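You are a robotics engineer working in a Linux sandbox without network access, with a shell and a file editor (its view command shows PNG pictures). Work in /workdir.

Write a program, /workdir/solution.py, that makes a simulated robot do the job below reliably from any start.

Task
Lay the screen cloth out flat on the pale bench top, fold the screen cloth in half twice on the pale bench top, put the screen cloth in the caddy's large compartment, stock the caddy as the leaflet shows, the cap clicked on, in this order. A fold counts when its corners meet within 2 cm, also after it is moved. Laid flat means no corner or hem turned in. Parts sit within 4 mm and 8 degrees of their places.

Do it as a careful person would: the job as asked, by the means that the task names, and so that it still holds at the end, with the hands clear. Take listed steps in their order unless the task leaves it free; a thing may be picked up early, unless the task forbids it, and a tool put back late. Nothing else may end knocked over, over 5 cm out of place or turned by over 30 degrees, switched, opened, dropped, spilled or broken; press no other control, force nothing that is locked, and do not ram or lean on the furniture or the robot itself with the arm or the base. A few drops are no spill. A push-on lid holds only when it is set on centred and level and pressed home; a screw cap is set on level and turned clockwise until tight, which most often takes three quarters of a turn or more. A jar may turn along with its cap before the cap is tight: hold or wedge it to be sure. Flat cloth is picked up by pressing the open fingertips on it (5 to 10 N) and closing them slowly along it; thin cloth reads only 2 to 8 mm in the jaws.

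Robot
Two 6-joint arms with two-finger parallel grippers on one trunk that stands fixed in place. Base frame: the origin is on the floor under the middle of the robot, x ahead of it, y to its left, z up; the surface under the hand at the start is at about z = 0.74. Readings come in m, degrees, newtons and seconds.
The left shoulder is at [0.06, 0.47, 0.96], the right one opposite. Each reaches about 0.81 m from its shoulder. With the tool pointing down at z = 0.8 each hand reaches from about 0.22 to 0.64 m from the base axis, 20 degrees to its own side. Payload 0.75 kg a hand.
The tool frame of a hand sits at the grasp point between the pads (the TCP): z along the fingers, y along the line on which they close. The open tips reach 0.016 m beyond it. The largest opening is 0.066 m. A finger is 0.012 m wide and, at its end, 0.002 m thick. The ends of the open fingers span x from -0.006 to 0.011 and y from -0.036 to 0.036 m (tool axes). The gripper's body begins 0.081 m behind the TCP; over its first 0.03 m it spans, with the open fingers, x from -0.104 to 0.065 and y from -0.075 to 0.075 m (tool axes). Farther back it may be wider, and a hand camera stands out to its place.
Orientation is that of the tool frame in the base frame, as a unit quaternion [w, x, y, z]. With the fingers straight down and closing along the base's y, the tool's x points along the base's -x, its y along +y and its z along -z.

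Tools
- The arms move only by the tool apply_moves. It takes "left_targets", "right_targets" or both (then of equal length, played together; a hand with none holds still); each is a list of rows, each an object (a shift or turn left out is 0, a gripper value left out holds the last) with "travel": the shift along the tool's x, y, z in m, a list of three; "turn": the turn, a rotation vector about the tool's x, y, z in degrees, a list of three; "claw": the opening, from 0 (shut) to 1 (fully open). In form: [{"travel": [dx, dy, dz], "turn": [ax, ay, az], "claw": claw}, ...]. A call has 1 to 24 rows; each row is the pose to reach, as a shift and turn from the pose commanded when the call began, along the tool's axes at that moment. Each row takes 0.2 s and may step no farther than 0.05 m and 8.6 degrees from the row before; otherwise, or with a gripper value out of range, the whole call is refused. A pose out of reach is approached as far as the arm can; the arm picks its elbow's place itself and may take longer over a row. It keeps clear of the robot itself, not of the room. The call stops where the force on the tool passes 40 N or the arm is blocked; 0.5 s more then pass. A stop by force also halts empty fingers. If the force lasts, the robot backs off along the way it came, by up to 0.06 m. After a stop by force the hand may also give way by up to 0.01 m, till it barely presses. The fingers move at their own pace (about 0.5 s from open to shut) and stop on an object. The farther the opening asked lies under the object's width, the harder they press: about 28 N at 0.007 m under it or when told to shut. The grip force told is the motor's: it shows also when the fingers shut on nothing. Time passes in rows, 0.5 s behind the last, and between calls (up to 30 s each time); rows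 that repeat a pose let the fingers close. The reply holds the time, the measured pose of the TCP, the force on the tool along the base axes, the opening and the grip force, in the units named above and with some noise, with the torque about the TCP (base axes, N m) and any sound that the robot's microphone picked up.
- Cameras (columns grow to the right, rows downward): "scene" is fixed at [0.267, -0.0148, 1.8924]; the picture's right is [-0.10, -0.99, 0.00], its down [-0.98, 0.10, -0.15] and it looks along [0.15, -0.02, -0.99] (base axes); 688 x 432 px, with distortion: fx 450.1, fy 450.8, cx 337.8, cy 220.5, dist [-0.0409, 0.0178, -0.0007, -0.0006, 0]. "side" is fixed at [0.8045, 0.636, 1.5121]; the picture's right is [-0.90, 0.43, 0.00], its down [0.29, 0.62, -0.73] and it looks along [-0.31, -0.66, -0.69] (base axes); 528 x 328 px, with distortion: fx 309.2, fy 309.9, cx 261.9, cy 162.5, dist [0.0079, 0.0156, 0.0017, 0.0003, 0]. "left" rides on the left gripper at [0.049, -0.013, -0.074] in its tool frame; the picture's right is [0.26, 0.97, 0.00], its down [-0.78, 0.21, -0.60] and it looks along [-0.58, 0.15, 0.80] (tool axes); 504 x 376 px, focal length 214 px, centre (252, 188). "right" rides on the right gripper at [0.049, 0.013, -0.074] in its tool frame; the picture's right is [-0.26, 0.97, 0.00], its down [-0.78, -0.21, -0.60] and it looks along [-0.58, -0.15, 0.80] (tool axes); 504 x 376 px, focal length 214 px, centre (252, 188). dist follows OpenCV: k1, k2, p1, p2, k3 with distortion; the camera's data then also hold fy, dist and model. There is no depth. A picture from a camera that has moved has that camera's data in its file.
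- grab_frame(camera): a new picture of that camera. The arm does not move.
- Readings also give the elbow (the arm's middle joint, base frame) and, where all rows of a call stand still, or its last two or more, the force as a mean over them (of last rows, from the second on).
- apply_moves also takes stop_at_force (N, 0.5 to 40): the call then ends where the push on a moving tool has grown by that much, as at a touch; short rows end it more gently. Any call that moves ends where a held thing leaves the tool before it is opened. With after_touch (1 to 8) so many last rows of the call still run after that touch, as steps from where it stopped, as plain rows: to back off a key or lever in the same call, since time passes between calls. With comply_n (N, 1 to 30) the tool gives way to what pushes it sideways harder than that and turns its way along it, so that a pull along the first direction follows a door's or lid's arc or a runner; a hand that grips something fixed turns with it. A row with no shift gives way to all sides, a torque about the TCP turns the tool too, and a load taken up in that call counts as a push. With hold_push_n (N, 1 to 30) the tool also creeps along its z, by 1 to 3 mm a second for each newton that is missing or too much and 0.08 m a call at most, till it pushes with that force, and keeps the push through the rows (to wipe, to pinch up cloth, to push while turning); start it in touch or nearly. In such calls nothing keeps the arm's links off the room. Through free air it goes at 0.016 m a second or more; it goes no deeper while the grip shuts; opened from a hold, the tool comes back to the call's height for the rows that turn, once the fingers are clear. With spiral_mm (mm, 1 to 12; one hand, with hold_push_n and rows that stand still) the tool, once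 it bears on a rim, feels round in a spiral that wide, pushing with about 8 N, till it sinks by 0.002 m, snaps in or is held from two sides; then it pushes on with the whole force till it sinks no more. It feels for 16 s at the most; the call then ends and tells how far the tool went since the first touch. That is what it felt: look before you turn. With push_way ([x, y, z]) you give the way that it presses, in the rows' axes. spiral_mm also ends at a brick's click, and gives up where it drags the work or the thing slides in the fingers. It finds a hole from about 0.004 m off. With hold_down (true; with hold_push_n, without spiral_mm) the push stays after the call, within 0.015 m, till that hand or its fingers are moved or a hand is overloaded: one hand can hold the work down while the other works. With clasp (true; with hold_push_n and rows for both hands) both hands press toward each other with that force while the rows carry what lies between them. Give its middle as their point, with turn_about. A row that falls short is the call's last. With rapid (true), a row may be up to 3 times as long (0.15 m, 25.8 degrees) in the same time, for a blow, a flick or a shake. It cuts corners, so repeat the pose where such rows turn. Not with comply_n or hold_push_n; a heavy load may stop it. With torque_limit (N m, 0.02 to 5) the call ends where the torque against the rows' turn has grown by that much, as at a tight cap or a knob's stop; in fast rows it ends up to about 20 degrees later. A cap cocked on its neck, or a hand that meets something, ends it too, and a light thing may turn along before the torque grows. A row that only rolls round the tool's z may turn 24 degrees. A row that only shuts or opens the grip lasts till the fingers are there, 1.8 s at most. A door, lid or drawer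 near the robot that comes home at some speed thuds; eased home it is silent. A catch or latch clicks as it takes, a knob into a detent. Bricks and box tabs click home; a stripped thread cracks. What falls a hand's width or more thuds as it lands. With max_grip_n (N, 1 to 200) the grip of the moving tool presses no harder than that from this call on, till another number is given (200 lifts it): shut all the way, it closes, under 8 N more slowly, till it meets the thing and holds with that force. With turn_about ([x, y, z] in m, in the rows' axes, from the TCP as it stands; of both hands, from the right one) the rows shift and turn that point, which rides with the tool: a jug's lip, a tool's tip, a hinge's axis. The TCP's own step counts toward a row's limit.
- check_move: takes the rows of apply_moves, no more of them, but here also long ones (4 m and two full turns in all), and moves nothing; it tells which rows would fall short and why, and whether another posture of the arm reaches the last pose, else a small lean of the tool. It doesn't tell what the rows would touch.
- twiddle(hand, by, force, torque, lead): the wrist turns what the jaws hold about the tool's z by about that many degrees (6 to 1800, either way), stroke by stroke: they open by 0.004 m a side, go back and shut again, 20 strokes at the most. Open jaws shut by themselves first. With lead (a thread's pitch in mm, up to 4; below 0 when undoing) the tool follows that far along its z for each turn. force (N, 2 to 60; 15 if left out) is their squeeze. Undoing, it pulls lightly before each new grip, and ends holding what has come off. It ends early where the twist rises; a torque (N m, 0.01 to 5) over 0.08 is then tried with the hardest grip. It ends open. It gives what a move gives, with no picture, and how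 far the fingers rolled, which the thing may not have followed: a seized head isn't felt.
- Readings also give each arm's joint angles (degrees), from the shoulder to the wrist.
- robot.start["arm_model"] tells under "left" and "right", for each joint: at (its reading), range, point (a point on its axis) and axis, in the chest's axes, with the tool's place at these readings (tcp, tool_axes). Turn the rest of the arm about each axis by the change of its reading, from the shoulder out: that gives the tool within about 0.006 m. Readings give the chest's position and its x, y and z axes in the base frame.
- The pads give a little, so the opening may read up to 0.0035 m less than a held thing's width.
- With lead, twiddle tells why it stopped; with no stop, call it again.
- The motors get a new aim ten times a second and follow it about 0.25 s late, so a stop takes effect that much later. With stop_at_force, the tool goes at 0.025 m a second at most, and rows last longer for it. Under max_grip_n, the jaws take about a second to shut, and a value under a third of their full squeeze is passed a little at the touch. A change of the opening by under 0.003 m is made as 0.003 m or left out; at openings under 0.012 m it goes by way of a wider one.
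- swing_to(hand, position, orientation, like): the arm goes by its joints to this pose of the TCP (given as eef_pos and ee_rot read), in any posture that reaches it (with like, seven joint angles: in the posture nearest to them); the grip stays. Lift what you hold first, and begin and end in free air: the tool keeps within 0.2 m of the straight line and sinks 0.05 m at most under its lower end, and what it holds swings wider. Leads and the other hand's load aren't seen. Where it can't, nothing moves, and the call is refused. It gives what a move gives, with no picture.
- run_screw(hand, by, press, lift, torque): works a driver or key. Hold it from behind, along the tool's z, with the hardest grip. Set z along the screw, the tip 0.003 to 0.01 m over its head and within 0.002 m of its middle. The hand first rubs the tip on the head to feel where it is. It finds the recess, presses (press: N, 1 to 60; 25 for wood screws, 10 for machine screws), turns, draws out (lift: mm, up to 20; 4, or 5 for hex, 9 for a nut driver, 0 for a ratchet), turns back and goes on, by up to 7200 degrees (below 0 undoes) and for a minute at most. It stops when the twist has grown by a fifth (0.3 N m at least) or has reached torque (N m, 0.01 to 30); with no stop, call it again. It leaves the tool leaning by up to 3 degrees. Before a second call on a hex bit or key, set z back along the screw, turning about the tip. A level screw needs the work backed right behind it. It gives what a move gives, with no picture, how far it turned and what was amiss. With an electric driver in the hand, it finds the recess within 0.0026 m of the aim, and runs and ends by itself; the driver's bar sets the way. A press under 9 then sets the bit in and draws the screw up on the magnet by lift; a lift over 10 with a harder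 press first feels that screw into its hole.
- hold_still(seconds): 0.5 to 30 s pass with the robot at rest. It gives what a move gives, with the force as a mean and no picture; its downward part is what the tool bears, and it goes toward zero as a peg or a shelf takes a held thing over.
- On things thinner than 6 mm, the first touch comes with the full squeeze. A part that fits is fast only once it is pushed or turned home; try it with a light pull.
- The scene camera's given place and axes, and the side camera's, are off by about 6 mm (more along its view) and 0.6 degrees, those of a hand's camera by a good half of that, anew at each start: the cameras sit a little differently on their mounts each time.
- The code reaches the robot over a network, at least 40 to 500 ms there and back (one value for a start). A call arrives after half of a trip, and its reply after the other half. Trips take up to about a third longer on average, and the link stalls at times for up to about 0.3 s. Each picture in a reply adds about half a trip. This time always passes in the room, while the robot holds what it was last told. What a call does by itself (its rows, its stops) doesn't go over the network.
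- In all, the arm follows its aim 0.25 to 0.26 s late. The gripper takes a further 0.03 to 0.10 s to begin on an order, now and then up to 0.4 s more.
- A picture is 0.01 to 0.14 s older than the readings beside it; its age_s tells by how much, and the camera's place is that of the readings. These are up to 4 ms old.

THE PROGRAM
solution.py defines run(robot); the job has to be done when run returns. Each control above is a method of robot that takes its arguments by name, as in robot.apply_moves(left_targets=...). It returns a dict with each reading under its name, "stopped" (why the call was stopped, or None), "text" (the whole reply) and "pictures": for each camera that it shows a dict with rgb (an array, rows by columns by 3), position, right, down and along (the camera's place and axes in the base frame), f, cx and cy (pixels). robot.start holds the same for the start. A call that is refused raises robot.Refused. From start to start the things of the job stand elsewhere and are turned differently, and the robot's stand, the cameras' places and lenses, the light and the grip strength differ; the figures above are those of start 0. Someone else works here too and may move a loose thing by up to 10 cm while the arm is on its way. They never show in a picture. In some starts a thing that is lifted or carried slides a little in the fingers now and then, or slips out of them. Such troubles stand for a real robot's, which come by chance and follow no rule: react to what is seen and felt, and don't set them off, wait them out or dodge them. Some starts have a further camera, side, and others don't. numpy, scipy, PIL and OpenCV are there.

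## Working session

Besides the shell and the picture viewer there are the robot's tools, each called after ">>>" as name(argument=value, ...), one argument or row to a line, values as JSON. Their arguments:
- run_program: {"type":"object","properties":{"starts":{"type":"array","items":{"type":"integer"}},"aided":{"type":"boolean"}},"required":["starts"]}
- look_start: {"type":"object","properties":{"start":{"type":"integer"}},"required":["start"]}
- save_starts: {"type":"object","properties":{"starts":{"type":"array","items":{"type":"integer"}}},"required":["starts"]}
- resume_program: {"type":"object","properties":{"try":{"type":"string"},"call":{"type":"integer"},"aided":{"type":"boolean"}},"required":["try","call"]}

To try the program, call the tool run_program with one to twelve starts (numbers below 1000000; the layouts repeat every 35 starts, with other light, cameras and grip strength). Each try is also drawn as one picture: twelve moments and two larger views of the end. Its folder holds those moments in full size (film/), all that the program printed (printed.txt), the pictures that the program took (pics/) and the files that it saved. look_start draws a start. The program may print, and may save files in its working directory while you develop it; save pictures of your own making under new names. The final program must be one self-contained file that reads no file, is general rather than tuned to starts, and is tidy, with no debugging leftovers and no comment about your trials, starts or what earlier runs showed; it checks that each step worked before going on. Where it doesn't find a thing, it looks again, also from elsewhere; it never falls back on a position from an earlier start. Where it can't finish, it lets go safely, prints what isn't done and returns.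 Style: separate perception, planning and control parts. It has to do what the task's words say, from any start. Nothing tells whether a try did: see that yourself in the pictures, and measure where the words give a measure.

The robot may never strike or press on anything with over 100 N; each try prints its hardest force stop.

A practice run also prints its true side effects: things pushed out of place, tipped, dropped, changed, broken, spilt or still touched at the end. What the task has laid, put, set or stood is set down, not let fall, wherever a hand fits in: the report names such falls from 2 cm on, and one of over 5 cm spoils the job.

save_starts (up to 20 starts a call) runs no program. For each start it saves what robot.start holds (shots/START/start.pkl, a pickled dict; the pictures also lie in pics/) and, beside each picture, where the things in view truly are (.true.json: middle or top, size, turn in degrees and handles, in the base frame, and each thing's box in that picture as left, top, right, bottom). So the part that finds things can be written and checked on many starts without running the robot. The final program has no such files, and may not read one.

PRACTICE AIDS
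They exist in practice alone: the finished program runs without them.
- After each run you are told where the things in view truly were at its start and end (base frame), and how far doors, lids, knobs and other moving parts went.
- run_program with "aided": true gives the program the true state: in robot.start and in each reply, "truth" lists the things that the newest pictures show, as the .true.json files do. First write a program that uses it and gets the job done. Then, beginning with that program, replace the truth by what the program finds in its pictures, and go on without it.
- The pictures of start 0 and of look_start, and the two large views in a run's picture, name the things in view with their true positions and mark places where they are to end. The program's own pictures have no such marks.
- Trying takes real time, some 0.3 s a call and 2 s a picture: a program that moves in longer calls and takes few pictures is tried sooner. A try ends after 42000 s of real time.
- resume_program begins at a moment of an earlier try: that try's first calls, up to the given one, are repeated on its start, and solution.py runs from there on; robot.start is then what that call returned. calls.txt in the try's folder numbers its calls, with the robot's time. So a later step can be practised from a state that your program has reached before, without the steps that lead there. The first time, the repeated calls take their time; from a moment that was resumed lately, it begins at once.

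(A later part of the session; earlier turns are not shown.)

```bash
cd /workdir/src; cat 52_part_skills.py 62_part_jobs.py; cd ../dev; cat dbg.py t1.py build.py lg.sh
```

```text
# ======================================================================================
# Control: taking, carrying and seating parts
# ======================================================================================

PART_GRIP = 16                    # N: enough to carry and seat a part, and gentle on the cap and the bulb
NUDGES = [(-0.7, 0), (-3, 0), (-1, 2), (-1, -2), (1.8, 0)]      # mm away from the shoulder and across, to find a hole


class Mishap(Exception):
    """Something went wrong that a fresh look and another try may mend."""


class Handler:
    """One hand's work on one part, from the first look to letting go."""

    def __init__(self, rig, bench, part, plan):
        self.rig, self.bench, self.part, self.plan = rig, bench, part, plan
        self.side, self.arm = plan.side, rig.arms[plan.side]
        self.grip = self.held = self.view = None          # the part is at self.held with the hand at self.grip

    def pose_for(self, foot):
        return pose_to_put(self.grip, self.held, Sighting(self.part, foot, UP), self.plan.put_yaw)

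    @property
    def foot(self):
        return self.held.carried(self.grip, self.arm.pose).foot

    def check_hold(self):
        if self.arm.width < self.part.grip_width * 0.6 or "left the" in (self.rig.reply["stopped"] or ""):
            self.held = None
            raise Mishap(f"the {self.part.name} is not in the fingers")

    def go(self, path):
        stopped = self.rig.play({self.side: path})["stopped"]
        self.check_hold()
        if stopped:
            raise Mishap(f"the hand was stopped: {stopped}")

    def go_to(self, pose, speed=0.08):
        self.go(straight(self.arm.goal, pose, speed))

    def take(self):
        """Look once more from close by, then grip the part."""
        rig, plan, expected = self.rig, self.plan, self.bench.loose[self.part]
        rig.fetch(self.side, drawn_back(grasp_pose(expected, plan.take_yaw, plan.lean)), FULL_OPENING)
        seen = self.bench.update_from_hand(rig.look(self.side), self.part)
        log('take', self.part.name, plan.side, plan.lean, plan.take_yaw, plan.put_yaw, 'seen', seen and (mm(seen.foot), round(seen.tilt), round(float(seen.score), 2)), true_part(rig, self.part))  #D
        if seen is None:
            del self.bench.loose[self.part]
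            raise Mishap(f"the {self.part.name} is not where it was")
        if length(seen.middle - expected.middle) > 0.012 or seen.axis @ expected.axis < 0.96:
            raise Mishap(f"the {self.part.name} has moved")
        pose = grasp_pose(seen, plan.take_yaw, plan.lean)
        if rig.move(self.side, drawn_back(pose), pose, speed=0.12, opening=wide_opening(self.part))["stopped"]:
            raise Mishap(f"the hand met something on its way to the {self.part.name}")
        rig.settle(self.side)
        across = self.arm.pose.axes[:, 1]
        self.grip, self.held = self.arm.pose, replace(seen, foot=seen.foot + across * ((self.arm.pose.place - seen.middle) @ across))
        rig.grip({self.side: 0.0}, rows=1, max_grip_n=PART_GRIP)
        log('gripped', self.arm.width, true_part(rig, self.part))  #D
        self.check_hold()
        del self.bench.loose[self.part]

    def lift(self):
        """Raise the part to carrying height and stand it upright."""
        raised = self.arm.goal.shifted(UP * (CARRY_Z - self.held.foot[2]))
        if not self.held.standing:
            raised = self.arm.goal.shifted(UP * 0.03)
            self.go_to(raised)
            foot = at_height(raised.point(PADS), CARRY_Z - 0.015)
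            raised = pose_to_put(self.grip, self.held, Sighting(self.part, foot, UP), heading(raised.axes[:, 1]) - 90)
        self.go_to(raised)
        self.inspect()

    def inspect(self):
        """See how the part sits in the fingers now, and give the picture without it."""
        self.view, hand = self.rig.look(self.side), self.arm.pose
        guess = self.held.carried(self.grip, hand)
        keep(self.view, 'held', self)  #D
        seen = fit_held(self.view, guess, hand)
        log('inspect', 'shift', mm(hand.local(seen.foot) - hand.local(guess.foot)), 'tilt %.1f' % seen.tilt, 'score %.2f' % seen.score, 'foot', mm(seen.foot), 'w', self.arm.width, true_part(self.rig, self.part))  #D
        shot(self.view, 'held', seen.pieces())  #D
        if seen.score < 0.4:
            raise Mishap(f"the {self.part.name} sits badly in the fingers")
        self.grip, self.held = hand, seen
        return hide(self.view, seen, margin=4)

    def carry(self, pose):
        hand = self.arm.goal
        path = carry_path(self.arm.errors, hand, self.held.carried(self.grip, hand), pose, self.bench.solids())
        if path is None:
            raise Mishap(f"there is no way to carry the {self.part.name}")
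        self.go(path)

    def let_go(self):
        self.rig.grip({self.side: narrow_opening(self.part)}, rows=3)
        self.held = None
        self.rig.withdraw(self.side)

    def set_down(self, foot):
        """Stand the part on the bench, and see that it stays up."""
        self.carry(self.pose_for(at_height(foot, CARRY_Z)))
        self.inspect()
        self.go_to(self.pose_for(foot + UP * 0.016))
        self.inspect()
        self.rig.ease_down(self.side, self.pose_for(foot + UP * 0.004))
        self.go_to(self.pose_for(foot - UP * 0.002), speed=0.02)
        log('down', mm(self.arm.pose.tip - self.arm.goal.tip), self.arm.force, true_part(self.rig, self.part))  #D
        self.bench.loose[self.part] = resting(self.part, foot, foot[2])
        self.let_go()
        self.bench.update_from_hand(self.rig.look(self.side), self.part)
        log('set', mm(foot), true_part(self.rig, self.part))  #D

    def find_socket(self):
        """Bring the part beside its socket and see where the middle of its rim is."""
        bench = self.bench
        above = self.pose_for(at_height(bench.seat(self.part).foot, OVER_CADDY_Z))
        self.carry(peeping_pose(self.arm.errors, bench, self.grip, self.held, self.view, above, bench.solids()))
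        view = bench.without_seated(self.inspect())
        caddy, shine = fit_sockets(view, bench.caddy, self.part, [part for part in SOCKETS if part not in bench.seated])
        log('socket', mm(caddy.middle - bench.caddy.middle), 'shine %.2f' % shine, 'share %.2f' % rim_in_view(view, caddy, self.part).mean(), mm(caddy.place(SOCKETS[self.part][0])))  #D
        shot(view, 'socket', [(rim_points(caddy, self.part), None)])  #D
        if shine < 0.1:
            raise Mishap(f"the socket of the {self.part.name} cannot be seen")
        bench.note_caddy(caddy)
        return rim_points(caddy, self.part).mean(0)

    def find_collar(self):
        """Bring the cap over the bottle and see where the middle of the bottle's collar is."""
        bottle = self.bench.seat(BOTTLE)
        beside = bottle.at(BOTTLE.height + 0.016) + 0.06 * unit(at_height(self.foot - bottle.foot, 0))
        if self.foot[2] < bottle.at(COLLAR)[2]:
            self.carry(self.pose_for(at_height(beside, OVER_CADDY_Z + 0.04)))
            self.go_to(self.pose_for(beside))
        self.go_to(self.pose_for(bottle.at(BOTTLE.height + 0.016)))
        seen = fit_seated(self.inspect(), bottle, CADDY.top)
        log('bottle', mm(seen.at(COLLAR)), '%.2f tilt %.1f' % (seen.score, seen.tilt), true_part(self.rig, BOTTLE))  #D
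        shot(self.view, 'bottle', seen.pieces())  #D
        if seen.score < 0.4:
            raise Mishap(f"the {BOTTLE.name} cannot be seen in its socket")
        self.go_to(self.pose_for(seen.at(BOTTLE.height + 0.008)))
        return seen.at(COLLAR)

    def sink(self, find_hole):
        """Lower the part's foot to just below a rim, trying round about if it bears on the rim."""
        for nudge in NUDGES:
            hole = find_hole()
            aim = hole + rot_z(heading(hole - SHOULDER[self.side])) @ at_height(nudge, 0) / 1000
            self.go_to(self.pose_for(aim + UP * 0.015))
            self.inspect()
            self.rig.ease_down(self.side, self.pose_for(aim + UP * 0.003))
            log('above', mm(self.foot - hole), true_part(self.rig, self.part))  #D
            self.go_to(self.pose_for(aim - UP * 0.009), speed=0.025)
            log('sunk', mm(self.foot - hole), self.arm.force, true_part(self.rig, self.part))  #D
            if self.foot[2] < hole[2] - 0.0045:
                return
            self.go_to(self.pose_for(aim + UP * 0.022))
        raise Mishap(f"the {self.part.name} does not go in")

    def seat(self):
        """Stand the part in its socket."""
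        self.sink(self.find_socket)
        self.go_to(self.pose_for(self.bench.seat(self.part).foot - UP * 0.001), speed=0.04)
        log('seated', mm(self.arm.pose.tip - self.arm.goal.tip), self.arm.force, true_part(self.rig, self.part))  #D
        self.let_go()

    def put_on_bottle(self):
        """Set the cap on the bottle's collar, then press on it with the shut fingers till it clicks."""
        rig = self.rig
        rig.heard = ""
        self.sink(self.find_collar)
        self.go_to(self.arm.goal.shifted(-UP * 0.003), speed=0.03)
        top = Pose.with_tip(self.bench.seat(CAP).at(CAP.height), self.arm.goal.axes)
        self.let_go()
        if "snap" in rig.heard or not self.bench.in_seat(rig.look(self.side), CAP):
            return
        push = -UP - 0.35 * unit(at_height(top.tip - SHOULDER[self.side], 0))       # the soft arm gives outwards
        rig.grip({self.side: 0.0}, rows=1)
        rig.move(self.side, top.shifted(UP * 0.016))
        rig.ease_down(self.side, top.shifted(UP * 0.004))
        for depth in (0.0, 0.01, 0.016, 0.022, 0.028):
            stopped = rig.move(self.side, top.shifted(push * depth), speed=0.02)["stopped"]
            log('press', depth, mm(self.arm.pose.tip - top.tip), self.arm.force, true_part(rig, CAP))  #D
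            if stopped or "snap" in rig.heard:
                break
        rig.move(self.side, top, top.shifted(UP * 0.02), speed=0.05)
        rig.withdraw(self.side)


# ======================================================================================
# The job: clearing room and stocking the caddy
# ======================================================================================

SEARCH_POSES = [("left", 5, 0.33), ("left", 5, 0.5), ("left", 35, 0.5), ("left", 45, 0.34),
                ("right", 55, 0.4), ("right", 35, 0.5), ("right", 5, 0.42), ("right", -15, 0.3)]


def survey(rig, bench):
    """Look at the whole bench with the arms out of the way."""
    rig.stow(*SIDES)
    scene = rig.look("scene", 2)
    bench.update(scene)
    return scene


def locate(rig, bench, part):
    """Where a part is; if that is not known, look for it from above and then with the hands' cameras."""
    if part not in bench.loose:
        survey(rig, bench)
    for side, azimuth, reach in SEARCH_POSES:
        if part not in bench.loose:
            rig.fetch(side, polar_pose(side, azimuth, reach, 0.97), FULL_OPENING)
            bench.update_from_hand(rig.look(side), part)
    if part not in bench.loose:
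        raise Trouble(f"the {part.name} cannot be found")
    return bench.loose[part]


def handle(rig, bench, part, plan, finish):
    """Take a part and finish with it as told. After a mishap, stand it somewhere if it is still held."""
    handler = Handler(rig, bench, part, plan)
    try:
        handler.take()
        handler.lift()
        finish(handler)
        return True
    except Mishap as mishap:
        log('MISHAP', mishap)  #D
        rescue(handler)
        return False


def rescue(handler):
    rig, side = handler.rig, handler.side
    try:
        if handler.held:
            here = handler.held.carried(handler.grip, handler.arm.goal).foot
            handler.go_to(handler.arm.goal.shifted(UP * max(CARRY_Z - here[2], 0.035 * (handler.part is CAP))))
            for spot in free_spots(handler.bench, handler.part, [], lambda spots: length(spots - here[:2])):
                grasp = best_grasp(handler.arm.errors, spot, handler.plan.lean, narrow_opening(handler.part), handler.bench.solids())
                if grasp:
                    handler.plan.put_yaw = grasp[1]
                    return handler.set_down(spot.foot)
    except Mishap as mishap:
        log('MISHAP in rescue', mishap)  #D
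    if handler.arm.width < narrow_opening(handler.part) - 0.004:
        rig.grip({side: narrow_opening(handler.part)})
    rig.withdraw(side)


def shift_part(rig, bench, part, keep_out, cost, sides=SIDES):
    """Stand a part on the cheapest free spot that a hand can bring it to; False if there is no way."""
    sighting = locate(rig, bench, part)
    for side in sides:
        reach = lambda spots: length(spots - SHOULDER[side][:2])
        spots = free_spots(bench, part, keep_out, lambda spots: cost(spots) + 20 * np.maximum(abs(reach(spots) - 0.44) - 0.17, 0))
        plan = plan_transfer(rig.errors[side], bench, sighting, spots)
        if plan:
            handle(rig, bench, part, plan, lambda handler: handler.set_down(plan.goal.foot))
            return True
    return False


def make_way(rig, bench, part, keep_out):
    """Move the nearest neighbour of a part that no hand can get at."""
    here = bench.loose[part].middle[:2]
    others = sorted((other for other in bench.loose if other not in (part, BRUSH)),
                    key=lambda other: length(bench.loose[other].middle[:2] - here))
    room = Solid(here, 0, radius=0.15)
    return any(shift_part(rig, bench, other, keep_out + [room], lambda spots: length(spots - here))
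               for other in others if length(bench.loose[other].middle[:2] - here) < 0.14)


def stock_part(rig, bench, part):
    """Put one part in its place, by way of the middle of the bench if the right hand cannot reach it."""
    relay = lambda spots: length(spots - [bench.corner[0] + 0.12, -0.06])
    for _ in range(10):
        survey(rig, bench)
        sighting = locate(rig, bench, part)
        plan = plan_transfer(rig.errors["right"], bench, sighting, [bench.seat(part)]) if sighting.standing else None
        if plan and plan.cost < 8:
            if handle(rig, bench, part, plan, Handler.put_on_bottle if part is CAP else Handler.seat):
                if bench.in_seat(rig.look("right"), part):
                    return bench.seated.append(part)
        elif not shift_part(rig, bench, part, [], relay) and not make_way(rig, bench, part, []):
            raise Trouble(f"no hand can get at the {part.name}")
    raise Trouble(f"the {part.name} could not be put in its place")
import pickle, time, os, traceback
from PIL import Image
np.set_printoptions(precision=4, suppress=True, linewidth=250)
T0=time.time(); NP=[0]; RIG=[None]; TRUTH={}
def mm(a): return np.round(1000*np.asarray(a,float),1).tolist()
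def log(*a):
    r=RIG[0]
    with open('log.txt','a') as f: print('[%d t%.0f]'%(r.robot.n,r.reply['t']) if r else '',*a,file=f)
def thing(rig,name): return TRUTH.get(name)
def true_part(rig,part):
    t=TRUTH.get(part.name)
    return 'TRUE(%s foot %.1f tilt %s%s)'%(mm(t['centre'][:2]),1000*t['foot_top_z'][0],t['tilt'],'' if t['n']==rig.robot.n else ' old') if t else 'TRUE?'
def shot(view,tag,pieces=(),k=1):
    im=np.ascontiguousarray(np.clip(view.rgb,0,255).astype(np.uint8))
    for P,c in pieces: cv2.polylines(im,[cv2.convexHull((view.project(P).clip(-2000,2000)*16).astype(np.int32))],True,(255,0,255),1,cv2.LINE_AA,4)
    Image.fromarray(im).save('s%03d_%s.jpg'%(RIG[0].robot.n,tag),quality=92)
def pack(v): return dict(rgb=np.clip(v.rgb+0.5,0,255).astype(np.uint8),place=v.pose.place,axes=v.pose.axes,focal=v.focal,centre=v.centre,dist=v.distortion,hidden=v.hidden)
def state(rig):
    return dict(scene=(rig.scene_pose.place,rig.scene_pose.axes),arms={s:dict(e=a.errors.values,cmd=(a.command.place,a.command.axes),aim=a.aim,way=a.way,trim=a.trim,opening=a.opening) for s,a in rig.arms.items()})
def load_state(rig,name):
    d=pickle.load(open(name,'rb')); rig.scene_pose=Pose(*d['scene'])
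    for s,a in rig.arms.items():
        v=d['arms'][s]; a.errors.values=v['e']; a.command=Pose(*v['cmd']); a.aim=v['aim']; a.way=v['way']; a.trim=v['trim']; a.opening=v['opening']; a.in_step=True
    rig.robot.n=d['n']; return d
class Counted:
    def __init__(s,robot,base=0): s._r=robot; s.n=base; s.start=robot.start; s.Refused=robot.Refused; s.note(robot.start)
    def note(s,r):
        for t in r.get('truth') or []: TRUTH[t['name']]={**t,'n':s.n}
    def __getattr__(s,k):
        f=getattr(s._r,k)
        def g(**kw):
            r=f(**kw); s.n+=1; s.note(r); L=r['text'].split('\n'); i=[j for j,l in enumerate(L) if l.startswith('chest axes')]
            note=[l for l in L[i[0]+1:] if not l.startswith('stops so far')] if i else []
            if note or r.get('stopped'): log('NOTE',k,' | '.join(note)[:400],'STOPPED',r.get('stopped'),{a:b for a,b in r.items() if 'sound' in a or 'hear' in a})
            return r
        return g
def begin(robot,path=None):
    rig=RIG[0]=Rig(Counted(robot))
    if path: rig.extra=load_state(rig,'/workdir/runs/'+path)
    return rig
def checkpoint(rig,name,**extra):
    rig.take(rig.robot.hold_still(seconds=0.5))
    pickle.dump({**state(rig),'n':rig.robot.n,**extra},open(name+'.pkl','wb')); log('CHECKPOINT',name,'real %.0f'%(time.time()-T0))
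def top_view(view,marks=(),lo=(0.2,-0.6),hi=(0.75,0.5),cell=0.0015,outline=None):
    g=Grid(np.array(lo),np.array(hi),cell); im=np.clip(cv2.remap(view.rgb.astype(np.float32),g.pixels(view),None,cv2.INTER_CUBIC),0,255).astype(np.uint8)
    if outline is not None: cv2.polylines(im,[(g.index(outline.points)[:,::-1]*16).astype(np.int32)],True,(0,0,255),1,cv2.LINE_AA,4)
    for k,m in enumerate(marks):
        p=tuple(int(v) for v in g.index(np.array(m))[::-1]); cv2.circle(im,p,3,(255,0,0),1); cv2.putText(im,str(k),(p[0]+4,p[1]-4),0,.4,(255,0,0),1)
    return im
def top(rig,tag,view=None,extra=(),**kw):
    view=view or rig.look('scene'); c=TRUTH.get('screen cloth') or {}
    Image.fromarray(top_view(view,list(c.get('own_corners',[]))+list(extra),**kw)).save('s%03d_%s_top.jpg'%(rig.robot.n,tag),quality=92)
    return view
def keep(view,tag,h=None):
    rig=RIG[0]; d=dict(view=pack(view),truth={k:v for k,v in TRUTH.items()},n=rig.robot.n)
    if h is not None:
        hand=h.arm.pose; g=h.held.carried(h.grip,hand)
        d.update(part=h.part.name,side=h.side,hand=(hand.place,hand.axes),guess=(g.foot,g.axis),width=h.arm.width,seated=[p.name for p in h.bench.seated],caddy=(h.bench.caddy.middle,h.bench.caddy.yaw))
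    pickle.dump(d,open('k%03d_%s.pkl'%(rig.robot.n,tag),'wb'))
def run(robot):
    rig=begin(robot); bench=Bench(get_ready(rig)); checkpoint(rig,'ready')
    for part in PARTS:
        try:
            if part is CAP and BOTTLE not in bench.seated: continue
            stock_part(rig,bench,part); checkpoint(rig,part.name[-4:].strip())
        except Trouble as e: log('TROUBLE',e)
        except Exception: log(traceback.format_exc()); break
    survey(rig,bench); log('END',[true_part(rig,p) for p in PARTS])
import glob,sys,os
def source(skip=()):
    return ''.join(open(f).read() for f in sorted(glob.glob('/workdir/src/*.py')))
if __name__=='__main__':
    s=source()
    if len(sys.argv)==1: pass
    open('/workdir/dev/lib.py','w').write(s)
    if 'final' in sys.argv: s=''.join(l for l in s.splitlines(True) if not l.rstrip().endswith('#D')); sys.argv.remove('final')
    for e in sys.argv[1:]: s+='\n\n'+open(e).read()
    open('/workdir/solution.py','w').write(s)
    compile(s,'solution.py','exec')
#!/bin/bash
# usage: lg.sh run 'starts' pattern [width]
for s in $2; do echo == $s; sed -E 's/array//g; s/np.float64//g; s/\.0([],) ])/\1/g' /workdir/runs/$1_start$s/log.txt | grep -E "$3" | cut -c1-${4:-200}; done
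```

```bash
cd /workdir/dev; cat t2.py; cat > a7.py <<'E'
from lib import *
import pickle,re,collections
for s in (2,18,26,32):
    C=pickle.load(open(f'/workdir/runs/035_start{s}/chk.pkl','rb'))
    cnt=collections.Counter()
    for side,p,ax,r in C:
        t=r['text'] if isinstance(r,dict) else r
        cnt[re.sub(r'[-\d.]+','#',t)[:300]]+=1
    print(s,len(C))
    if s==2:
        for k,v in cnt.most_common(12): print(v,repr(k))
        print(C[0][3].keys() if isinstance(C[0][3],dict) else '')
E
python3 a7.py
```

```text
def run(robot):
    rig=begin(robot); REC=[]
    old=Rig.take
    def take(self,reply):
        old(self,reply)
        REC.append({s:(a.aim.copy(),a.joints.copy(),a.way.copy(),a.trim.copy(),a.force.copy()) for s,a in self.arms.items() if a.aim is not None}); return reply
    Rig.take=take
    get_ready(rig); rng=np.random.default_rng(int(abs(robot.start['left_eef_pos'][0])*1e6+abs(robot.start['right_eef_pos'][1])*1e5))
    n0=len(REC)
    for side,az,r in (('right',10,0.55),('left',45,0.5)):
        p=polar_pose(side,az,r,0.93,10); rig.fetch(side,p,FULL_OPENING)
        for k in range(22):
            d=rng.uniform(-1,1,3)*[0.012,0.012,0.012]
            rig.move(side,p.shifted(d),speed=0.04)
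    rig.stow(*SIDES); pickle.dump((n0,REC),open('rec.pkl','wb')); out=[]
    for side in SIDES:
        rig.fetch(side,polar_pose(side,40,0.42,0.95),FULL_OPENING); arm=rig.arms[side]; n=0
        while n<90:
            tip=np.array([rng.uniform(0.22,0.42),-MIRROR[side]*rng.uniform(-0.2,0.65),rng.choice([0.76,0.8,0.88])])
            pose=Pose.with_tip(tip,hand_axes(rng.uniform(0,360),rng.uniform(0,58)))
            if reach_left(arm.errors,pose)<2: continue
            c=forward(side,arm.errors.motor_angles(pose)); n+=1
            try: r=robot.check_move(**{side+'_targets':[Rig.row(arm,c,None)]}); out.append((side,c.place,c.axes,{k:v for k,v in r.items() if k not in('truth','pictures')}))
            except robot.Refused as e: out.append((side,c.place,c.axes,{'text':'REFUSED '+str(e)}))
        rig.stow(side)
    pickle.dump(out,open('chk.pkl','wb'))
2 180
161 'every row is in reach'
9 "left hand would fall short: row # (row #: the arm would meet the robot's body; short by # m and # degrees; no clear posture reaches the last pose from here; it does with the tool turned by [#, #, #] degrees about the base axes)"
5 'right hand would fall short: row # (row #: joint # at its end (# is at the shoulder); short by # m and # degrees; another posture of the arm reaches the last pose)'
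2 'left hand would fall short: row # (row #: joint # at its end (# is at the shoulder); short by # m and # degrees; another posture of the arm reaches the last pose)'
2 "right hand would fall short: row # (row #: the arm would meet the robot's body; short by # m and # degrees; no clear posture reaches the last pose from here; it does with the tool turned by [#, #, #] degrees about the base axes)"
1 "left hand would fall short: row # (row #: the arm would meet the robot's body; short by # m and # degrees; no clear posture reaches the last pose from here)"
dict_keys(['stopped', 'text', 'left hand would fall short'])
18 180
26 180
32 180
```

```bash
cd /workdir/dev; cat > a7.py <<'E'
from lib import *
import pickle,re,collections
import matplotlib; matplotlib.use('Agg')
import matplotlib.pyplot as plt
R=[]
for s in (2,18,26,32):
    for side,p,ax,r in pickle.load(open(f'/workdir/runs/035_start{s}/chk.pkl','rb')):
        t=r['text']; k='body' if 'body' in t else 'joint' if 'joint' in t else 'ok' if 'every' in t else t
        R.append((side,Pose(p,ax),k,t))
print(collections.Counter(r[2] for r in R))
fig,A=plt.subplots(1,3,figsize=(15,6))
for side,P,k,t in R:
    B=hand_balls(P,0.066)
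    # nearest ball to the base axis
    i=(length(B[:,:2])-B[:,3]).argmin(); b=B[i]
    w=P.place-HAND*P.axes[:,2]
    c={'ok':'g','body':'r','joint':'b'}.get(k,'k')
    A[0].plot(w[1],w[0],'.',color=c); A[1].plot(b[1],b[0]-b[3],'.',color=c); A[2].plot(length(b[:2])-b[3],b[2],'.',color=c)
    if k=='body' : print(side,np.round(P.place,3),'wrist',np.round(w,3),re.search(r'short by [^;]*',t).group(0), 'leanto %.0f lean %.0f'%(heading(P.axes[:,2]),np.degrees(np.arccos(-P.axes[2,2]))))
plt.savefig('/workdir/view/a.png',dpi=70)
for side,P,k,t in R:
    if k=='joint': print(side,np.round(inverse(side,P)),t[25:130])
E
python3 a7.py
```

```text
Traceback (most recent call last):
  File "/workdir/dev/a7.py", line 3, in <module>
    import matplotlib; matplotlib.use('Agg')
    ^^^^^^^^^^^^^^^^^
ModuleNotFoundError: No module named 'matplotlib'
```

```bash
cd /workdir/dev; cat > a7.py <<'E'
from lib import *
import pickle,re,collections
R=[]
for s in (2,18,26,32):
    for side,p,ax,r in pickle.load(open(f'/workdir/runs/035_start{s}/chk.pkl','rb')):
        t=r['text']; k='body' if 'body' in t else 'joint' if 'joint' in t else 'ok' if 'every' in t else t
        R.append((side,Pose(p,ax),k,t))
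print(collections.Counter(r[2] for r in R))
rows=[]
for side,P,k,t in R:
    B=arm_balls(side,P,0.066)
    i=(length(B[:,:2])-B[:,3]).argmin(); b=B[i]
    w=P.place-HAND*P.axes[:,2]
    rows.append((length(b[:2])-b[3],side,k,np.round(b,3),np.round(w,3),(re.search(r'short by [^;]*',t) or [''])[0]))
rows.sort(key=lambda r:r[0])
for j,r in enumerate(rows):
    if j<75 or r[2]=='body': print(j,'%.3f'%r[0],r[1][0],r[2],r[3],r[4],r[5][9:])
for side,P,k,t in R:
    if k=='joint': print(side,np.round(inverse(side,P)),t[42:100])
E
python3 a7.py
```

```text
Counter({'ok': 650, 'body': 44, 'joint': 26})
0 0.055 l body [0.096 0.009 0.941 0.042] [0.096 0.009 0.941] 0.049 m and 9.0 degrees
1 0.057 l ok [0.088 0.047 1.014 0.042] [0.088 0.047 1.014] 
2 0.063 l body [0.105 0.003 0.964 0.042] [ 0.114 -0.086  0.919] 0.068 m and 8.0 degrees
3 0.066 r ok [ 0.108 -0.011  1.035  0.042] [0.112 0.033 1.012] 
4 0.071 r ok [ 0.111 -0.02   1.037  0.042] [0.122 0.072 1.001] 
5 0.073 l ok [ 0.114 -0.007  1.081  0.042] [ 0.12  -0.054  1.067] 
6 0.079 r body [ 0.119 -0.023  0.986  0.042] [0.13  0.062 0.935] 0.042 m and 5.0 degrees
7 0.085 l body [ 0.127 -0.005  0.999  0.042] [ 0.14  -0.1    0.969] 0.016 m and 5.0 degrees
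8 0.087 l body [0.127 0.025 0.933 0.042] [ 0.132 -0.011  0.899] 0.017 m and 5.0 degrees
9 0.087 l ok [0.128 0.015 1.078 0.042] [ 0.135 -0.032  1.06 ] 
10 0.092 r ok [ 0.092 -0.068  0.935  0.022] [ 0.085 -0.152  1.008] 
11 0.100 r body [ 0.136 -0.04   1.019  0.042] [0.162 0.104 0.984] 0.005 m and 0.0 degrees
12 0.104 r ok [ 0.14  -0.04   0.992  0.042] [0.166 0.1   0.945] 
13 0.110 r ok [ 0.15  -0.026  0.986  0.042] [0.167 0.06  0.937] 
14 0.111 l ok [0.151 0.024 1.003 0.042] [ 0.169 -0.064  0.959] 
15 0.113 l body [ 0.133 -0.021  0.89   0.022] [0.165 0.027 0.985] 0.032 m and 4.0 degrees
16 0.113 l ok [0.154 0.021 1.062 0.042] [ 0.163 -0.023  1.042] 
17 0.114 l body [0.146 0.054 0.962 0.042] [0.146 0.054 0.962] 0.006 m and 3.0 degrees
18 0.114 l body [0.114 0.106 0.956 0.042] [0.114 0.106 0.956] 0.015 m and 3.0 degrees
19 0.116 l body [0.135 0.082 0.95  0.042] [0.135 0.082 0.95 ] 0.017 m and 3.0 degrees
20 0.116 l body [0.152 0.044 0.985 0.042] [0.16  0.006 0.953] 0.015 m and 2.0 degrees
21 0.117 l ok [0.158 0.016 1.062 0.042] [ 0.179 -0.08   1.041] 
22 0.121 r ok [ 0.158 -0.038  0.947  0.042] [ 0.166 -0.002  0.913] 
23 0.128 l ok [0.128 0.112 1.02  0.042] [0.128 0.112 1.02 ] 
24 0.129 r ok [ 0.165 -0.047  0.986  0.042] [0.198 0.089 0.932] 
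25 0.131 r ok [ 0.152 -0.044  1.019  0.028] [ 0.247 -0.084  1.094] 
26 0.134 l ok [0.13  0.118 1.016 0.042] [0.13  0.118 1.016] 
27 0.134 l ok [0.171 0.043 0.88  0.042] [0.171 0.043 0.88 ] 
28 0.137 r ok [ 0.171 -0.053  0.938  0.042] [ 0.179 -0.02   0.902] 
29 0.137 r ok [ 0.174 -0.04   1.028  0.042] [0.213 0.104 1.015] 
30 0.137 r ok [ 0.171 -0.051  1.005  0.042] [0.208 0.086 0.957] 
31 0.144 l ok [ 0.163 -0.032  0.958  0.022] [0.215 0.025 1.039] 
32 0.145 l body [0.142 0.089 0.876 0.022] [0.118 0.157 0.961] 0.011 m and 2.0 degrees
33 0.146 l ok [0.184 0.038 1.019 0.042] [ 0.209 -0.048  0.975] 
34 0.146 r ok [ 0.172 -0.026  0.935  0.028] [0.258 0.02  1.017] 
35 0.149 r ok [ 0.177 -0.071  0.994  0.042] [0.214 0.054 0.919] 
36 0.150 l ok [0.185 0.051 1.068 0.042] [0.185 0.051 1.068] 
37 0.150 l body [ 0.156 -0.084  0.897  0.028] [ 0.241 -0.024  0.971] 0.024 m and 7.0 degrees
38 0.150 r ok [ 0.174 -0.082  0.983  0.042] [ 0.174 -0.082  0.983] 
39 0.151 l body [0.148 0.089 0.872 0.022] [0.183 0.138 0.966] 0.032 m and 3.0 degrees
40 0.151 r body [ 0.13  -0.115  0.851  0.022] [ 0.108 -0.177  0.941] 0.041 m and 7.0 degrees
41 0.153 l body [0.172 0.032 0.879 0.022] [0.218 0.064 0.976] 0.019 m and 3.0 degrees
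42 0.153 l ok [0.177 0.033 0.944 0.028] [0.278 0.084 1.003] 
43 0.154 l ok [0.172 0.056 0.895 0.028] [0.261 0.063 0.977] 
44 0.155 l ok [ 0.177 -0.01   0.891  0.022] [0.193 0.046 0.986] 
45 0.157 l ok [0.19  0.058 1.018 0.042] [ 0.234 -0.079  0.975] 
46 0.157 l ok [0.153 0.094 0.989 0.022] [0.199 0.074 1.088] 
47 0.157 r ok [ 0.184 -0.077  1.105  0.042] [0.229 0.066 1.094] 
48 0.158 l ok [0.194 0.052 1.036 0.042] [ 0.239 -0.09   1.017] 
49 0.158 r ok [0.18  0.004 0.92  0.022] [0.231 0.025 1.017] 
50 0.159 r ok [0.181 0.01  0.983 0.022] [ 0.235 -0.067  1.043] 
51 0.159 r ok [ 0.188 -0.072  1.024  0.042] [0.213 0.007 0.968] 
52 0.160 l body [0.186 0.022 0.908 0.028] [0.257 0.105 0.973] 0.014 m and 5.0 degrees
53 0.160 r body [ 0.171 -0.063  0.921  0.022] [ 0.22  -0.091  1.017] 0.004 m and 1.0 degrees
54 0.163 r ok [ 0.197 -0.057  1.021  0.042] [0.243 0.081 0.984] 
55 0.163 r ok [0.181 0.039 0.867 0.022] [0.22  0.002 0.965] 
56 0.164 r ok [ 0.187 -0.086  1.06   0.042] [0.231 0.047 1.007] 
57 0.165 l ok [0.202 0.045 1.002 0.042] [ 0.229 -0.038  0.954] 
58 0.165 l ok [0.186 0.022 1.002 0.022] [ 0.24  -0.004  1.096] 
59 0.165 r ok [0.187 0.01  0.972 0.022] [ 0.236 -0.037  1.061] 
60 0.165 l ok [0.201 0.051 0.994 0.042] [0.214 0.013 0.964] 
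61 0.165 r ok [ 0.194 -0.073  0.936  0.042] [ 0.204 -0.043  0.898] 
62 0.166 r ok [ 0.199 -0.058  0.973  0.042] [0.244 0.072 0.912] 
63 0.168 r ok [ 0.173 -0.073  0.898  0.02 ] [ 0.202 -0.086  1.013] 
64 0.168 r ok [ 0.201 -0.062  1.01   0.042] [0.229 0.018 0.957] 
65 0.169 l ok [0.198 0.073 1.046 0.042] [ 0.245 -0.062  1.001] 
66 0.169 l ok [0.191 0.002 0.956 0.022] [0.247 0.072 1.026] 
67 0.170 l ok [0.185 0.05  0.996 0.022] [0.229 0.025 1.096] 
68 0.170 l body [0.175 0.12  0.931 0.042] [0.175 0.12  0.931] 0.022 m and 12.0 degrees
69 0.170 r ok [ 0.198 -0.076  1.004  0.042] [ 0.225 -0.     0.943] 
70 0.172 r ok [0.194 0.003 0.858 0.022] [ 0.246 -0.027  0.953] 
71 0.173 r ok [ 0.205 -0.063  1.099  0.042] [0.238 0.028 1.073] 
72 0.173 l ok [0.182 0.071 0.992 0.022] [0.232 0.071 1.092] 
73 0.173 r ok [ 0.181 -0.088  1.02   0.028] [ 0.269 -0.032  1.093] 
74 0.174 l ok [ 0.2   -0.02   0.943  0.028] [ 0.313 -0.009  1.002] 
79 0.180 r body [ 0.189 -0.116  0.898  0.042] [ 0.189 -0.116  0.898] 0.025 m and 12.0 degrees
89 0.186 r body [ 0.18  -0.105  0.875  0.022] [ 0.246 -0.148  0.959] 0.012 m and 3.0 degrees
102 0.196 l body [0.104 0.214 0.948 0.042] [0.104 0.214 0.948] 0.019 m and 7.0 degrees
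121 0.207 r body [ 0.136 -0.208  0.925  0.042] [ 0.136 -0.208  0.925] 0.026 m and 9.0 degrees
139 0.217 l body [0.179 0.187 0.928 0.042] [0.179 0.187 0.928] 0.019 m and 9.0 degrees
143 0.219 r body [ 0.205 -0.082  0.766  0.002] [ 0.266 -0.235  0.906] 0.005 m and 1.0 degrees
164 0.230 l body [0.167 0.216 0.962 0.042] [0.167 0.216 0.962] 0.024 m and 7.0 degrees
181 0.240 r body [ 0.144 -0.219  0.858  0.022] [ 0.143 -0.277  0.953] 0.03 m and 4.0 degrees
202 0.248 l body [0.202 0.208 0.932 0.042] [0.202 0.208 0.932] 0.009 m and 4.0 degrees
207 0.251 r body [ 0.16  -0.245  0.95   0.042] [ 0.16  -0.245  0.95 ] 0.023 m and 7.0 degrees
208 0.252 r body [ 0.183 -0.203  0.874  0.022] [ 0.237 -0.207  0.972] 0.005 m and 3.0 degrees
283 0.296 l body [0.235 0.222 0.911 0.028] [0.236 0.335 0.971] 0.012 m and 3.0 degrees
302 0.306 r body [ 0.154 -0.312  0.94   0.042] [ 0.154 -0.312  0.94 ] 0.021 m and 5.0 degrees
384 0.352 r body [ 0.172 -0.354  0.999  0.042] [ 0.172 -0.354  0.999] 0.021 m and 6.0 degrees
456 0.398 l body [0.243 0.35  0.913 0.028] [0.216 0.468 0.953] 0.018 m and 2.0 degrees
457 0.399 l body [0.045 0.439 1.264 0.042] [0.119 0.591 1.016] 0.021 m and 3.0 degrees
463 0.407 l body [0.244 0.36  0.91  0.028] [0.202 0.472 0.955] 0.036 m and 4.0 degrees
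518 0.431 l body [0.06  0.469 1.266 0.042] [0.141 0.568 0.994] 0.077 m and 5.0 degrees
531 0.434 r body [ 0.195 -0.41   0.864  0.02 ] [ 0.214 -0.448  0.976] 0.052 m and 16.0 degrees
547 0.439 l body [0.161 0.438 0.896 0.028] [0.256 0.469 0.976] 0.024 m and 8.0 degrees
575 0.454 r body [ 0.074 -0.491  1.265  0.042] [ 0.157 -0.612  1.004] 0.061 m and 2.0 degrees
587 0.462 l body [0.099 0.494 1.263 0.042] [0.229 0.576 1.005] 0.004 m and 1.0 degrees
667 0.518 r body [ 0.103 -0.55   1.252  0.042] [ 0.141 -0.619  0.963] 0.025 m and 2.0 degrees
692 0.545 r body [ 0.187 -0.536  0.872  0.022] [ 0.161 -0.625  0.939] 0.048 m and 4.0 degrees
694 0.546 l body [0.139 0.572 1.238 0.042] [0.192 0.64  0.95 ] 0.069 m and 7.0 degrees
left [-29.  -9. 136. -17.  64. 124.] joint 6 at its end (1 is at the shoulder); short by 0.118 
left [ 22.  27. 113.  -3.  57. 166.] joint 6 at its end (1 is at the shoulder); short by 0.027 
right [-38.   1. 142.  -5.  39. 140.]  joint 6 at its end (1 is at the shoulder); short by 0.091
right [-22.  24. 125. -14.  59. 165.]  joint 6 at its end (1 is at the shoulder); short by 0.061
right [-27.  10. 129.  -5.  45. 142.]  joint 6 at its end (1 is at the shoulder); short by 0.088
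right [-23.  18. 129. -12.  42. 145.]  joint 6 at its end (1 is at the shoulder); short by 0.092
right [-22.  39. 102. -19.  95. 166.]  joint 6 at its end (1 is at the shoulder); short by 0.06 
left [-31. -15. 139.  -8.  57. 133.] joint 6 at its end (1 is at the shoulder); short by 0.093 
right [ -5.  32. 107. -16.  64. 156.]  joint 6 at its end (1 is at the shoulder); short by 0.068
right [-10.  15. 134. -12.  40. 153.]  joint 6 at its end (1 is at the shoulder); short by 0.07 
left [-22.  22. 110. -14.  53. 131.] joint 6 at its end (1 is at the shoulder); short by 0.122 
left [ 15.  19. 103. -15.  85. 159.] joint 6 at its end (1 is at the shoulder); short by 0.037 
left [-13.  36. 118. -41.  69. 160.] joint 6 at its end (1 is at the shoulder); short by 0.096 
left [-34.  -4. 129.  -7.  56. 119.] joint 6 at its end (1 is at the shoulder); short by 0.126 
left [ -8.  27. 110. -27.  69. 149.] joint 6 at its end (1 is at the shoulder); short by 0.091 
left [-11.  37.  98. -23.  65. 148.] joint 6 at its end (1 is at the shoulder); short by 0.1 m 
left [-11.  47.  77. -16.  98. 165.] joint 6 at its end (1 is at the shoulder); short by 0.054 
right [  48.   31.  167. -115.   57. -159.]  joint 6 at its end (1 is at the shoulder); short by 0.039
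right [-17.  17. 102.  -6.  82. 165.]  joint 6 at its end (1 is at the shoulder); short by 0.046
right [ -7.  16. 123. -14.  55. 147.]  joint 6 at its end (1 is at the shoulder); short by 0.076
left [  3.   2. 131. -26.  79. 153.] joint 6 at its end (1 is at the shoulder); short by 0.07 m
left [-13.  30. 112. -30.  79. 157.] joint 6 at its end (1 is at the shoulder); short by 0.086 
left [-17.  48.  78. -15.  87. 165.] joint 6 at its end (1 is at the shoulder); short by 0.062 
right [-32. -12. 137.  -6.  56. 129.]  joint 6 at its end (1 is at the shoulder); short by 0.099
right [-13.  26. 106. -15.  62. 150.]  joint 6 at its end (1 is at the shoulder); short by 0.082
right [  2.   0. 147. -15.  47. 159.]  joint 6 at its end (1 is at the shoulder); short by 0.055
```

```bash
cd /workdir/runs; cat 03[0-4]_start*/log.txt | grep NOTE | sed -E 's/^\[[^]]*\] //; s/[-0-9.]+/#/g' | sort | uniq -c | sort -rn | head -30 | cut -c1-330; cd ../dev; cat > a8.py <<'E'
from lib import *
import pickle,re,collections
R=[]
for s in (2,18,26,32):
    for side,p,ax,r in pickle.load(open(f'/workdir/runs/035_start{s}/chk.pkl','rb')):
        t=r['text']; k='body' if 'body' in t else 'joint' if 'joint' in t else 'ok'
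        if k=='joint': continue
        B=arm_balls(side,Pose(p,ax),0.066)[:-3]; B[:,1]=abs(B[:,1])
        R.append((B,k=='body',t,side,Pose(p,ax)))
B=np.array([r[0] for r in R]); bad=np.array([r[1] for r in R])
def clear(x):
    s=[Solid(np.array([0,0.]),x[0],0,(x[1],x[2])),Solid(np.array([0.06,0.47]),x[3],x[4]),Solid(np.array([0,0.]),x[5],0,(x[6],0.5))]
    return np.min([(q.distance(B[...,:3])-B[...,3]).min(1) for q in s],0)
def cost(x):
    c=clear(x); return (np.minimum(np.maximum(c[bad]+0.003,0),0.02).sum()*3+np.minimum(np.maximum(-c[~bad]+0.003,0),0.02).sum())
from scipy.optimize import differential_evolution
r=differential_evolution(cost,[(0.8,1.1),(0.05,0.22),(0.02,0.3),(0.85,1.1),(0.03,0.2),(0.8,1.1),(0.0,0.2)],maxiter=40,popsize=10,seed=1,polish=False)
print(r.x.round(3),r.fun); c=clear(r.x)
print('bad clear',np.sort(c[bad]).round(3)); print('ok inside',np.sort(c[~bad])[:40].round(3))
for i in np.flatnonzero(bad&(c>0.005)): print(R[i][3],c[i].round(3),np.round(inverse(R[i][3],R[i][4])),R[i][4].place.round(3),R[i][2][75:190])
E
time python3 a8.py
```

```text
      7 NOTE apply_moves stopped in row # (right hand): it sank and bears again, or is held from two sides; the commanded pose is now the measured one STOPPED stopped in row # (right hand): it sank and bears again, or is held from two sides; the commanded pose is now the measured one {}
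      5 NOTE apply_moves heard: snap STOPPED None {'heard': 'snap'}
[0.843 0.16  0.284 0.885 0.121 0.808 0.189] 0.1310934420870847
bad clear [-0.046 -0.046 -0.038 -0.033 -0.032 -0.032 -0.031 -0.029 -0.027 -0.025
 -0.025 -0.024 -0.021 -0.02  -0.019 -0.018 -0.018 -0.018 -0.017 -0.017
 -0.014 -0.013 -0.013 -0.013 -0.012 -0.012 -0.011 -0.01  -0.009 -0.009
 -0.009 -0.008 -0.008 -0.008 -0.007 -0.006 -0.005 -0.005 -0.004 -0.004
 -0.003 -0.003 -0.002 -0.001]
ok inside [-0.014 -0.013 -0.011 -0.01  -0.009 -0.008 -0.003 -0.003 -0.002 -0.001
 -0.001 -0.    -0.     0.001  0.001  0.002  0.002  0.003  0.003  0.004
  0.005  0.005  0.005  0.006  0.006  0.007  0.008  0.009  0.009  0.009
  0.009  0.009  0.01   0.01   0.01   0.01   0.012  0.012  0.013  0.013]
real	1m43.784s
user	1m27.776s
sys	0m15.454s
```

```bash
cd /workdir/dev; cat > a9.py <<'E'
from lib import *
import pickle
np.set_printoptions(precision=2,suppress=True,linewidth=200)
for s in (2,18,26,32):
    n0,REC=pickle.load(open(f'/workdir/runs/035_start{s}/rec.pkl','rb'))
    for side in SIDES:
        rows=[]; prev=None
        for i,r in enumerate(REC):
            if side not in r: continue
            aim,j,way,trim,f=r[side]
            if prev is not None and length(aim-prev[0])>1e-6: rows.append((i,aim,j,way,trim,aim-prev[0]))
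            prev=(aim,j)
        small=[r for r in rows if r[0]>=n0 and abs(r[5]).max()<8]
        big=[r for r in rows if r[0]<n0 and r[0]>3]
        for name,S in (('big',big),('small',small)):
            E=np.array([r[2]-r[1] for r in S]); W=np.array([r[3] for r in S]); D=np.array([r[5] for r in S])
            co=np.array([np.linalg.lstsq(np.c_[np.ones(len(S)),W[:,k]],E[:,k],rcond=None)[0] for k in range(6)])
            res=E-co[:,0]-co[:,1]*W
            tip=np.array([forward(side,r[2]).tip-forward(side,r[1]).tip for r in S])*1000
            print(s,side[0],name,len(S),'off',co[:,0],'way',co[:,1],'res',res.std(0),'tip mean',tip.mean(0).round(1),'sd',tip.std(0).round(1))
        if s==2 and side=='right':
            for r in small: print(r[5][:5],(r[2]-r[1])[:5])
E
python3 a9.py
```

```text
2 l big 8 off [ 1.82e+00  7.34e-01 -6.76e-02  1.97e+11 -6.29e-01  2.17e+01] way [-1.95e+00 -1.47e+00 -2.61e+00 -1.97e+11 -3.79e+00 -2.18e+01] res [ 3.67  2.77  4.55  0.04  7.35 18.89] tip mean [ -4.1 -21.6  -2.6] sd [ 9.1 38.5  7.2]
2 l small 22 off [-0.03 -0.03 -0.01  0.02  0.05 -0.04] way [-0.11 -0.02 -0.05 -0.03  0.03 -0.04] res [0.06 0.1  0.17 0.1  0.2  0.15] tip mean [0.2 0.3 0.3] sd [0.8 0.7 0.4]
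2 r big 9 off [-3.09e-01  3.56e-01 -9.04e-02  1.55e+11 -1.74e+00  1.17e+01] way [-4.10e-01 -2.46e-01  1.56e-01 -1.55e+11 -1.67e+00 -1.18e+01] res [ 0.69  0.79  0.25  0.1   5.41 19.16] tip mean [ 6.5  2.6 -3.4] sd [19.4  6.3  9.7]
2 r small 22 off [ 0.02  0.02 -0.07 -0.07  0.07  0.01] way [-0.14 -0.01 -0.13 -0.01 -0.01  0.03] res [0.08 0.13 0.24 0.15 0.21 0.19] tip mean [ 0.1 -0.   0.2] sd [0.6 1.3 0.6]
[ 0.42 -1.5   3.56 -0.08 -2.05] [-0.29 -0.03 -0.08 -0.02 -0.02]
[ 0.79  1.15 -2.61 -0.15  1.46] [-0.01 -0.09  0.08 -0.05  0.11]
[-0.15  0.55 -0.34  0.03 -0.21] [ 0.14  0.19 -0.29 -0.05  0.44]
[-0.38 -1.52  2.98  0.07 -1.46] [ 0.19  0.03 -0.15 -0.07  0.11]
[-1.55  0.73 -4.07  0.28  3.34] [ 0.26  0.08 -0.2  -0.18  0.21]
[ 1.26 -0.43  1.83 -0.23 -1.4 ] [-0.06  0.18 -0.56 -0.15  0.38]
[ 1.07 -0.37 -0.35 -0.2   0.73] [ 0.03 -0.    0.   -0.18 -0.1 ]
[-2.64  1.44  1.09  0.49 -2.53] [ 0.18  0.19 -0.33 -0.19  0.22]
[ 0.72  1.86 -5.93 -0.14  4.07] [-0.06  0.21 -0.23 -0.16  0.23]
[ 1.22 -3.4   4.96 -0.22 -1.56] [ 0.02  0.19 -0.38 -0.31  0.32]
[-0.26 -0.93  0.76  0.05  0.18] [ 0.24  0.03 -0.24 -0.32  0.1 ]
[-0.86  2.72 -4.23  0.16  1.52] [ 0.1   0.1  -0.24 -0.02  0.23]
[ 0.54 -1.91  4.53 -0.1  -2.62] [-0.13  0.03 -0.29 -0.06  0.24]
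[-0.69  3.97 -7.18  0.12  3.21] [ 0.15 -0.12  0.31 -0.16 -0.09]
[ 1.13 -3.83  5.79 -0.2  -1.96] [-0.2  -0.   -0.18  0.08  0.16]
[-0.41  3.13 -1.64  0.07 -1.49] [ 0.09 -0.12  0.36  0.07 -0.26]
[-1.27 -2.95  2.1   0.23  0.85] [ 0.12  0.16 -0.3  -0.16  0.11]
[ 2.17  2.75 -1.84 -0.4  -0.91] [-0.07 -0.11  0.26 -0.19 -0.26]
[-1.99 -4.25  6.05  0.37 -1.8 ] [ 0.11 -0.08  0.1   0.16 -0.3 ]
[ 1.02  1.65 -2.32 -0.19  0.67] [-0.21 -0.07  0.11  0.23  0.04]
[ 0.15  1.85 -3.78 -0.03  1.94] [-0.26 -0.2   0.5   0.24 -0.23]
[-1.17 -2.91  3.12  0.21 -0.21] [ 0.16 -0.17  0.18 -0.09 -0.16]
18 l big 8 off [ 1.86e+00  7.17e-01 -1.04e-01 -2.22e+11 -6.56e-01  2.17e+01] way [-1.92e+00 -1.44e+00 -2.45e+00  2.22e+11 -3.81e+00 -2.18e+01] res [ 3.74  2.81  4.73  0.09  7.5  19.01] tip mean [ -3.9 -21.6  -2.6] sd [ 9.4 38.7  7.4]
18 l small 21 off [-0.03 -0.09  0.09  0.03 -0.08 -0.04] way [-0.06 -0.04 -0.03  0.02 -0.   -0.06] res [0.11 0.09 0.19 0.11 0.21 0.2 ] tip mean [0.1 0.2 0.4] sd [0.8 0.7 0.5]
18 r big 9 off [-3.43e-01  2.92e-01  1.54e-01  2.66e+10 -1.87e+00  1.18e+01] way [-3.98e-01 -3.68e-01 -1.41e-01 -2.97e+10 -1.78e+00 -1.19e+01] res [ 0.68  0.84  0.22  0.08  5.16 19.03] tip mean [ 6.7  2.3 -3.7] sd [19.   6.2  9.9]
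18 r small 22 off [-0.    0.03 -0.04 -0.04  0.04  0.  ] way [-0.07 -0.04 -0.13  0.01 -0.01 -0.06] res [0.09 0.14 0.28 0.12 0.23 0.13] tip mean [ 0.2 -0.1  0.1] sd [1.  0.9 0.9]
26 l big 8 off [ 1.72e+00  7.55e-01 -6.18e-02 -4.53e+11 -5.25e-01  2.16e+01] way [-2.01e+00 -1.51e+00 -2.61e+00 -4.53e+11 -3.94e+00 -2.18e+01] res [ 3.66  2.8   4.64  0.07  7.38 18.94] tip mean [ -3.3 -20.7  -2.9] sd [ 9.1 38.6  6.9]
26 l small 22 off [-0.01 -0.05  0.07 -0.02 -0.09 -0.11] way [-0.08  0.   -0.01 -0.02 -0.   -0.01] res [0.06 0.11 0.2  0.12 0.24 0.22] tip mean [0.2 0.1 0.1] sd [0.8 0.7 0.7]
26 r big 9 off [-4.09e-01  3.57e-01  5.56e-02 -6.80e+08 -1.79e+00  1.16e+01] way [-4.08e-01 -3.76e-01 -1.35e-01 -2.76e+09 -1.80e+00 -1.19e+01] res [ 0.69  0.79  0.31  0.07  5.18 19.08] tip mean [ 6.9  1.8 -3.8] sd [19.2  6.3  9.5]
26 r small 21 off [-0.05  0.04 -0.08 -0.02  0.11 -0.07] way [-0.07 -0.02 -0.08 -0.02 -0.   -0.07] res [0.07 0.08 0.15 0.13 0.14 0.13] tip mean [-0.  -0.4 -0. ] sd [0.5 0.6 0.5]
32 l big 8 off [ 1.88e+00  8.06e-01 -1.28e-01 -3.32e+11 -5.65e-01  2.17e+01] way [-1.89e+00 -1.51e+00 -2.58e+00 -3.49e+11 -3.82e+00 -2.18e+01] res [ 3.65  2.82  4.73  0.07  7.48 18.92] tip mean [ -3.4 -20.9  -2.9] sd [ 9.2 38.4  7.1]
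32 l small 22 off [-0.   -0.02  0.07 -0.01 -0.06 -0.1 ] way [-0.09 -0.06 -0.16 -0.01 -0.05 -0.08] res [0.08 0.15 0.26 0.13 0.23 0.21] tip mean [0.1 0.  0.1] sd [0.9 0.9 0.6]
32 r big 9 off [-3.28e-01  3.58e-01  5.09e-02  4.27e+11 -1.80e+00  1.18e+01] way [-4.24e-01 -4.38e-01 -1.67e-01 -4.27e+11 -1.79e+00 -1.19e+01] res [ 0.75  0.73  0.26  0.09  5.27 19.01] tip mean [ 6.8  2.4 -3.6] sd [19.7  6.2  9.2]
32 r small 21 off [-0.02  0.13 -0.22  0.07  0.1  -0.04] way [-0.13 -0.03 -0.06 -0.09 -0.02 -0.02] res [0.06 0.13 0.28 0.12 0.26 0.17] tip mean [ 0.5 -0.1 -0.1] sd [0.5 1.  0.5]
```

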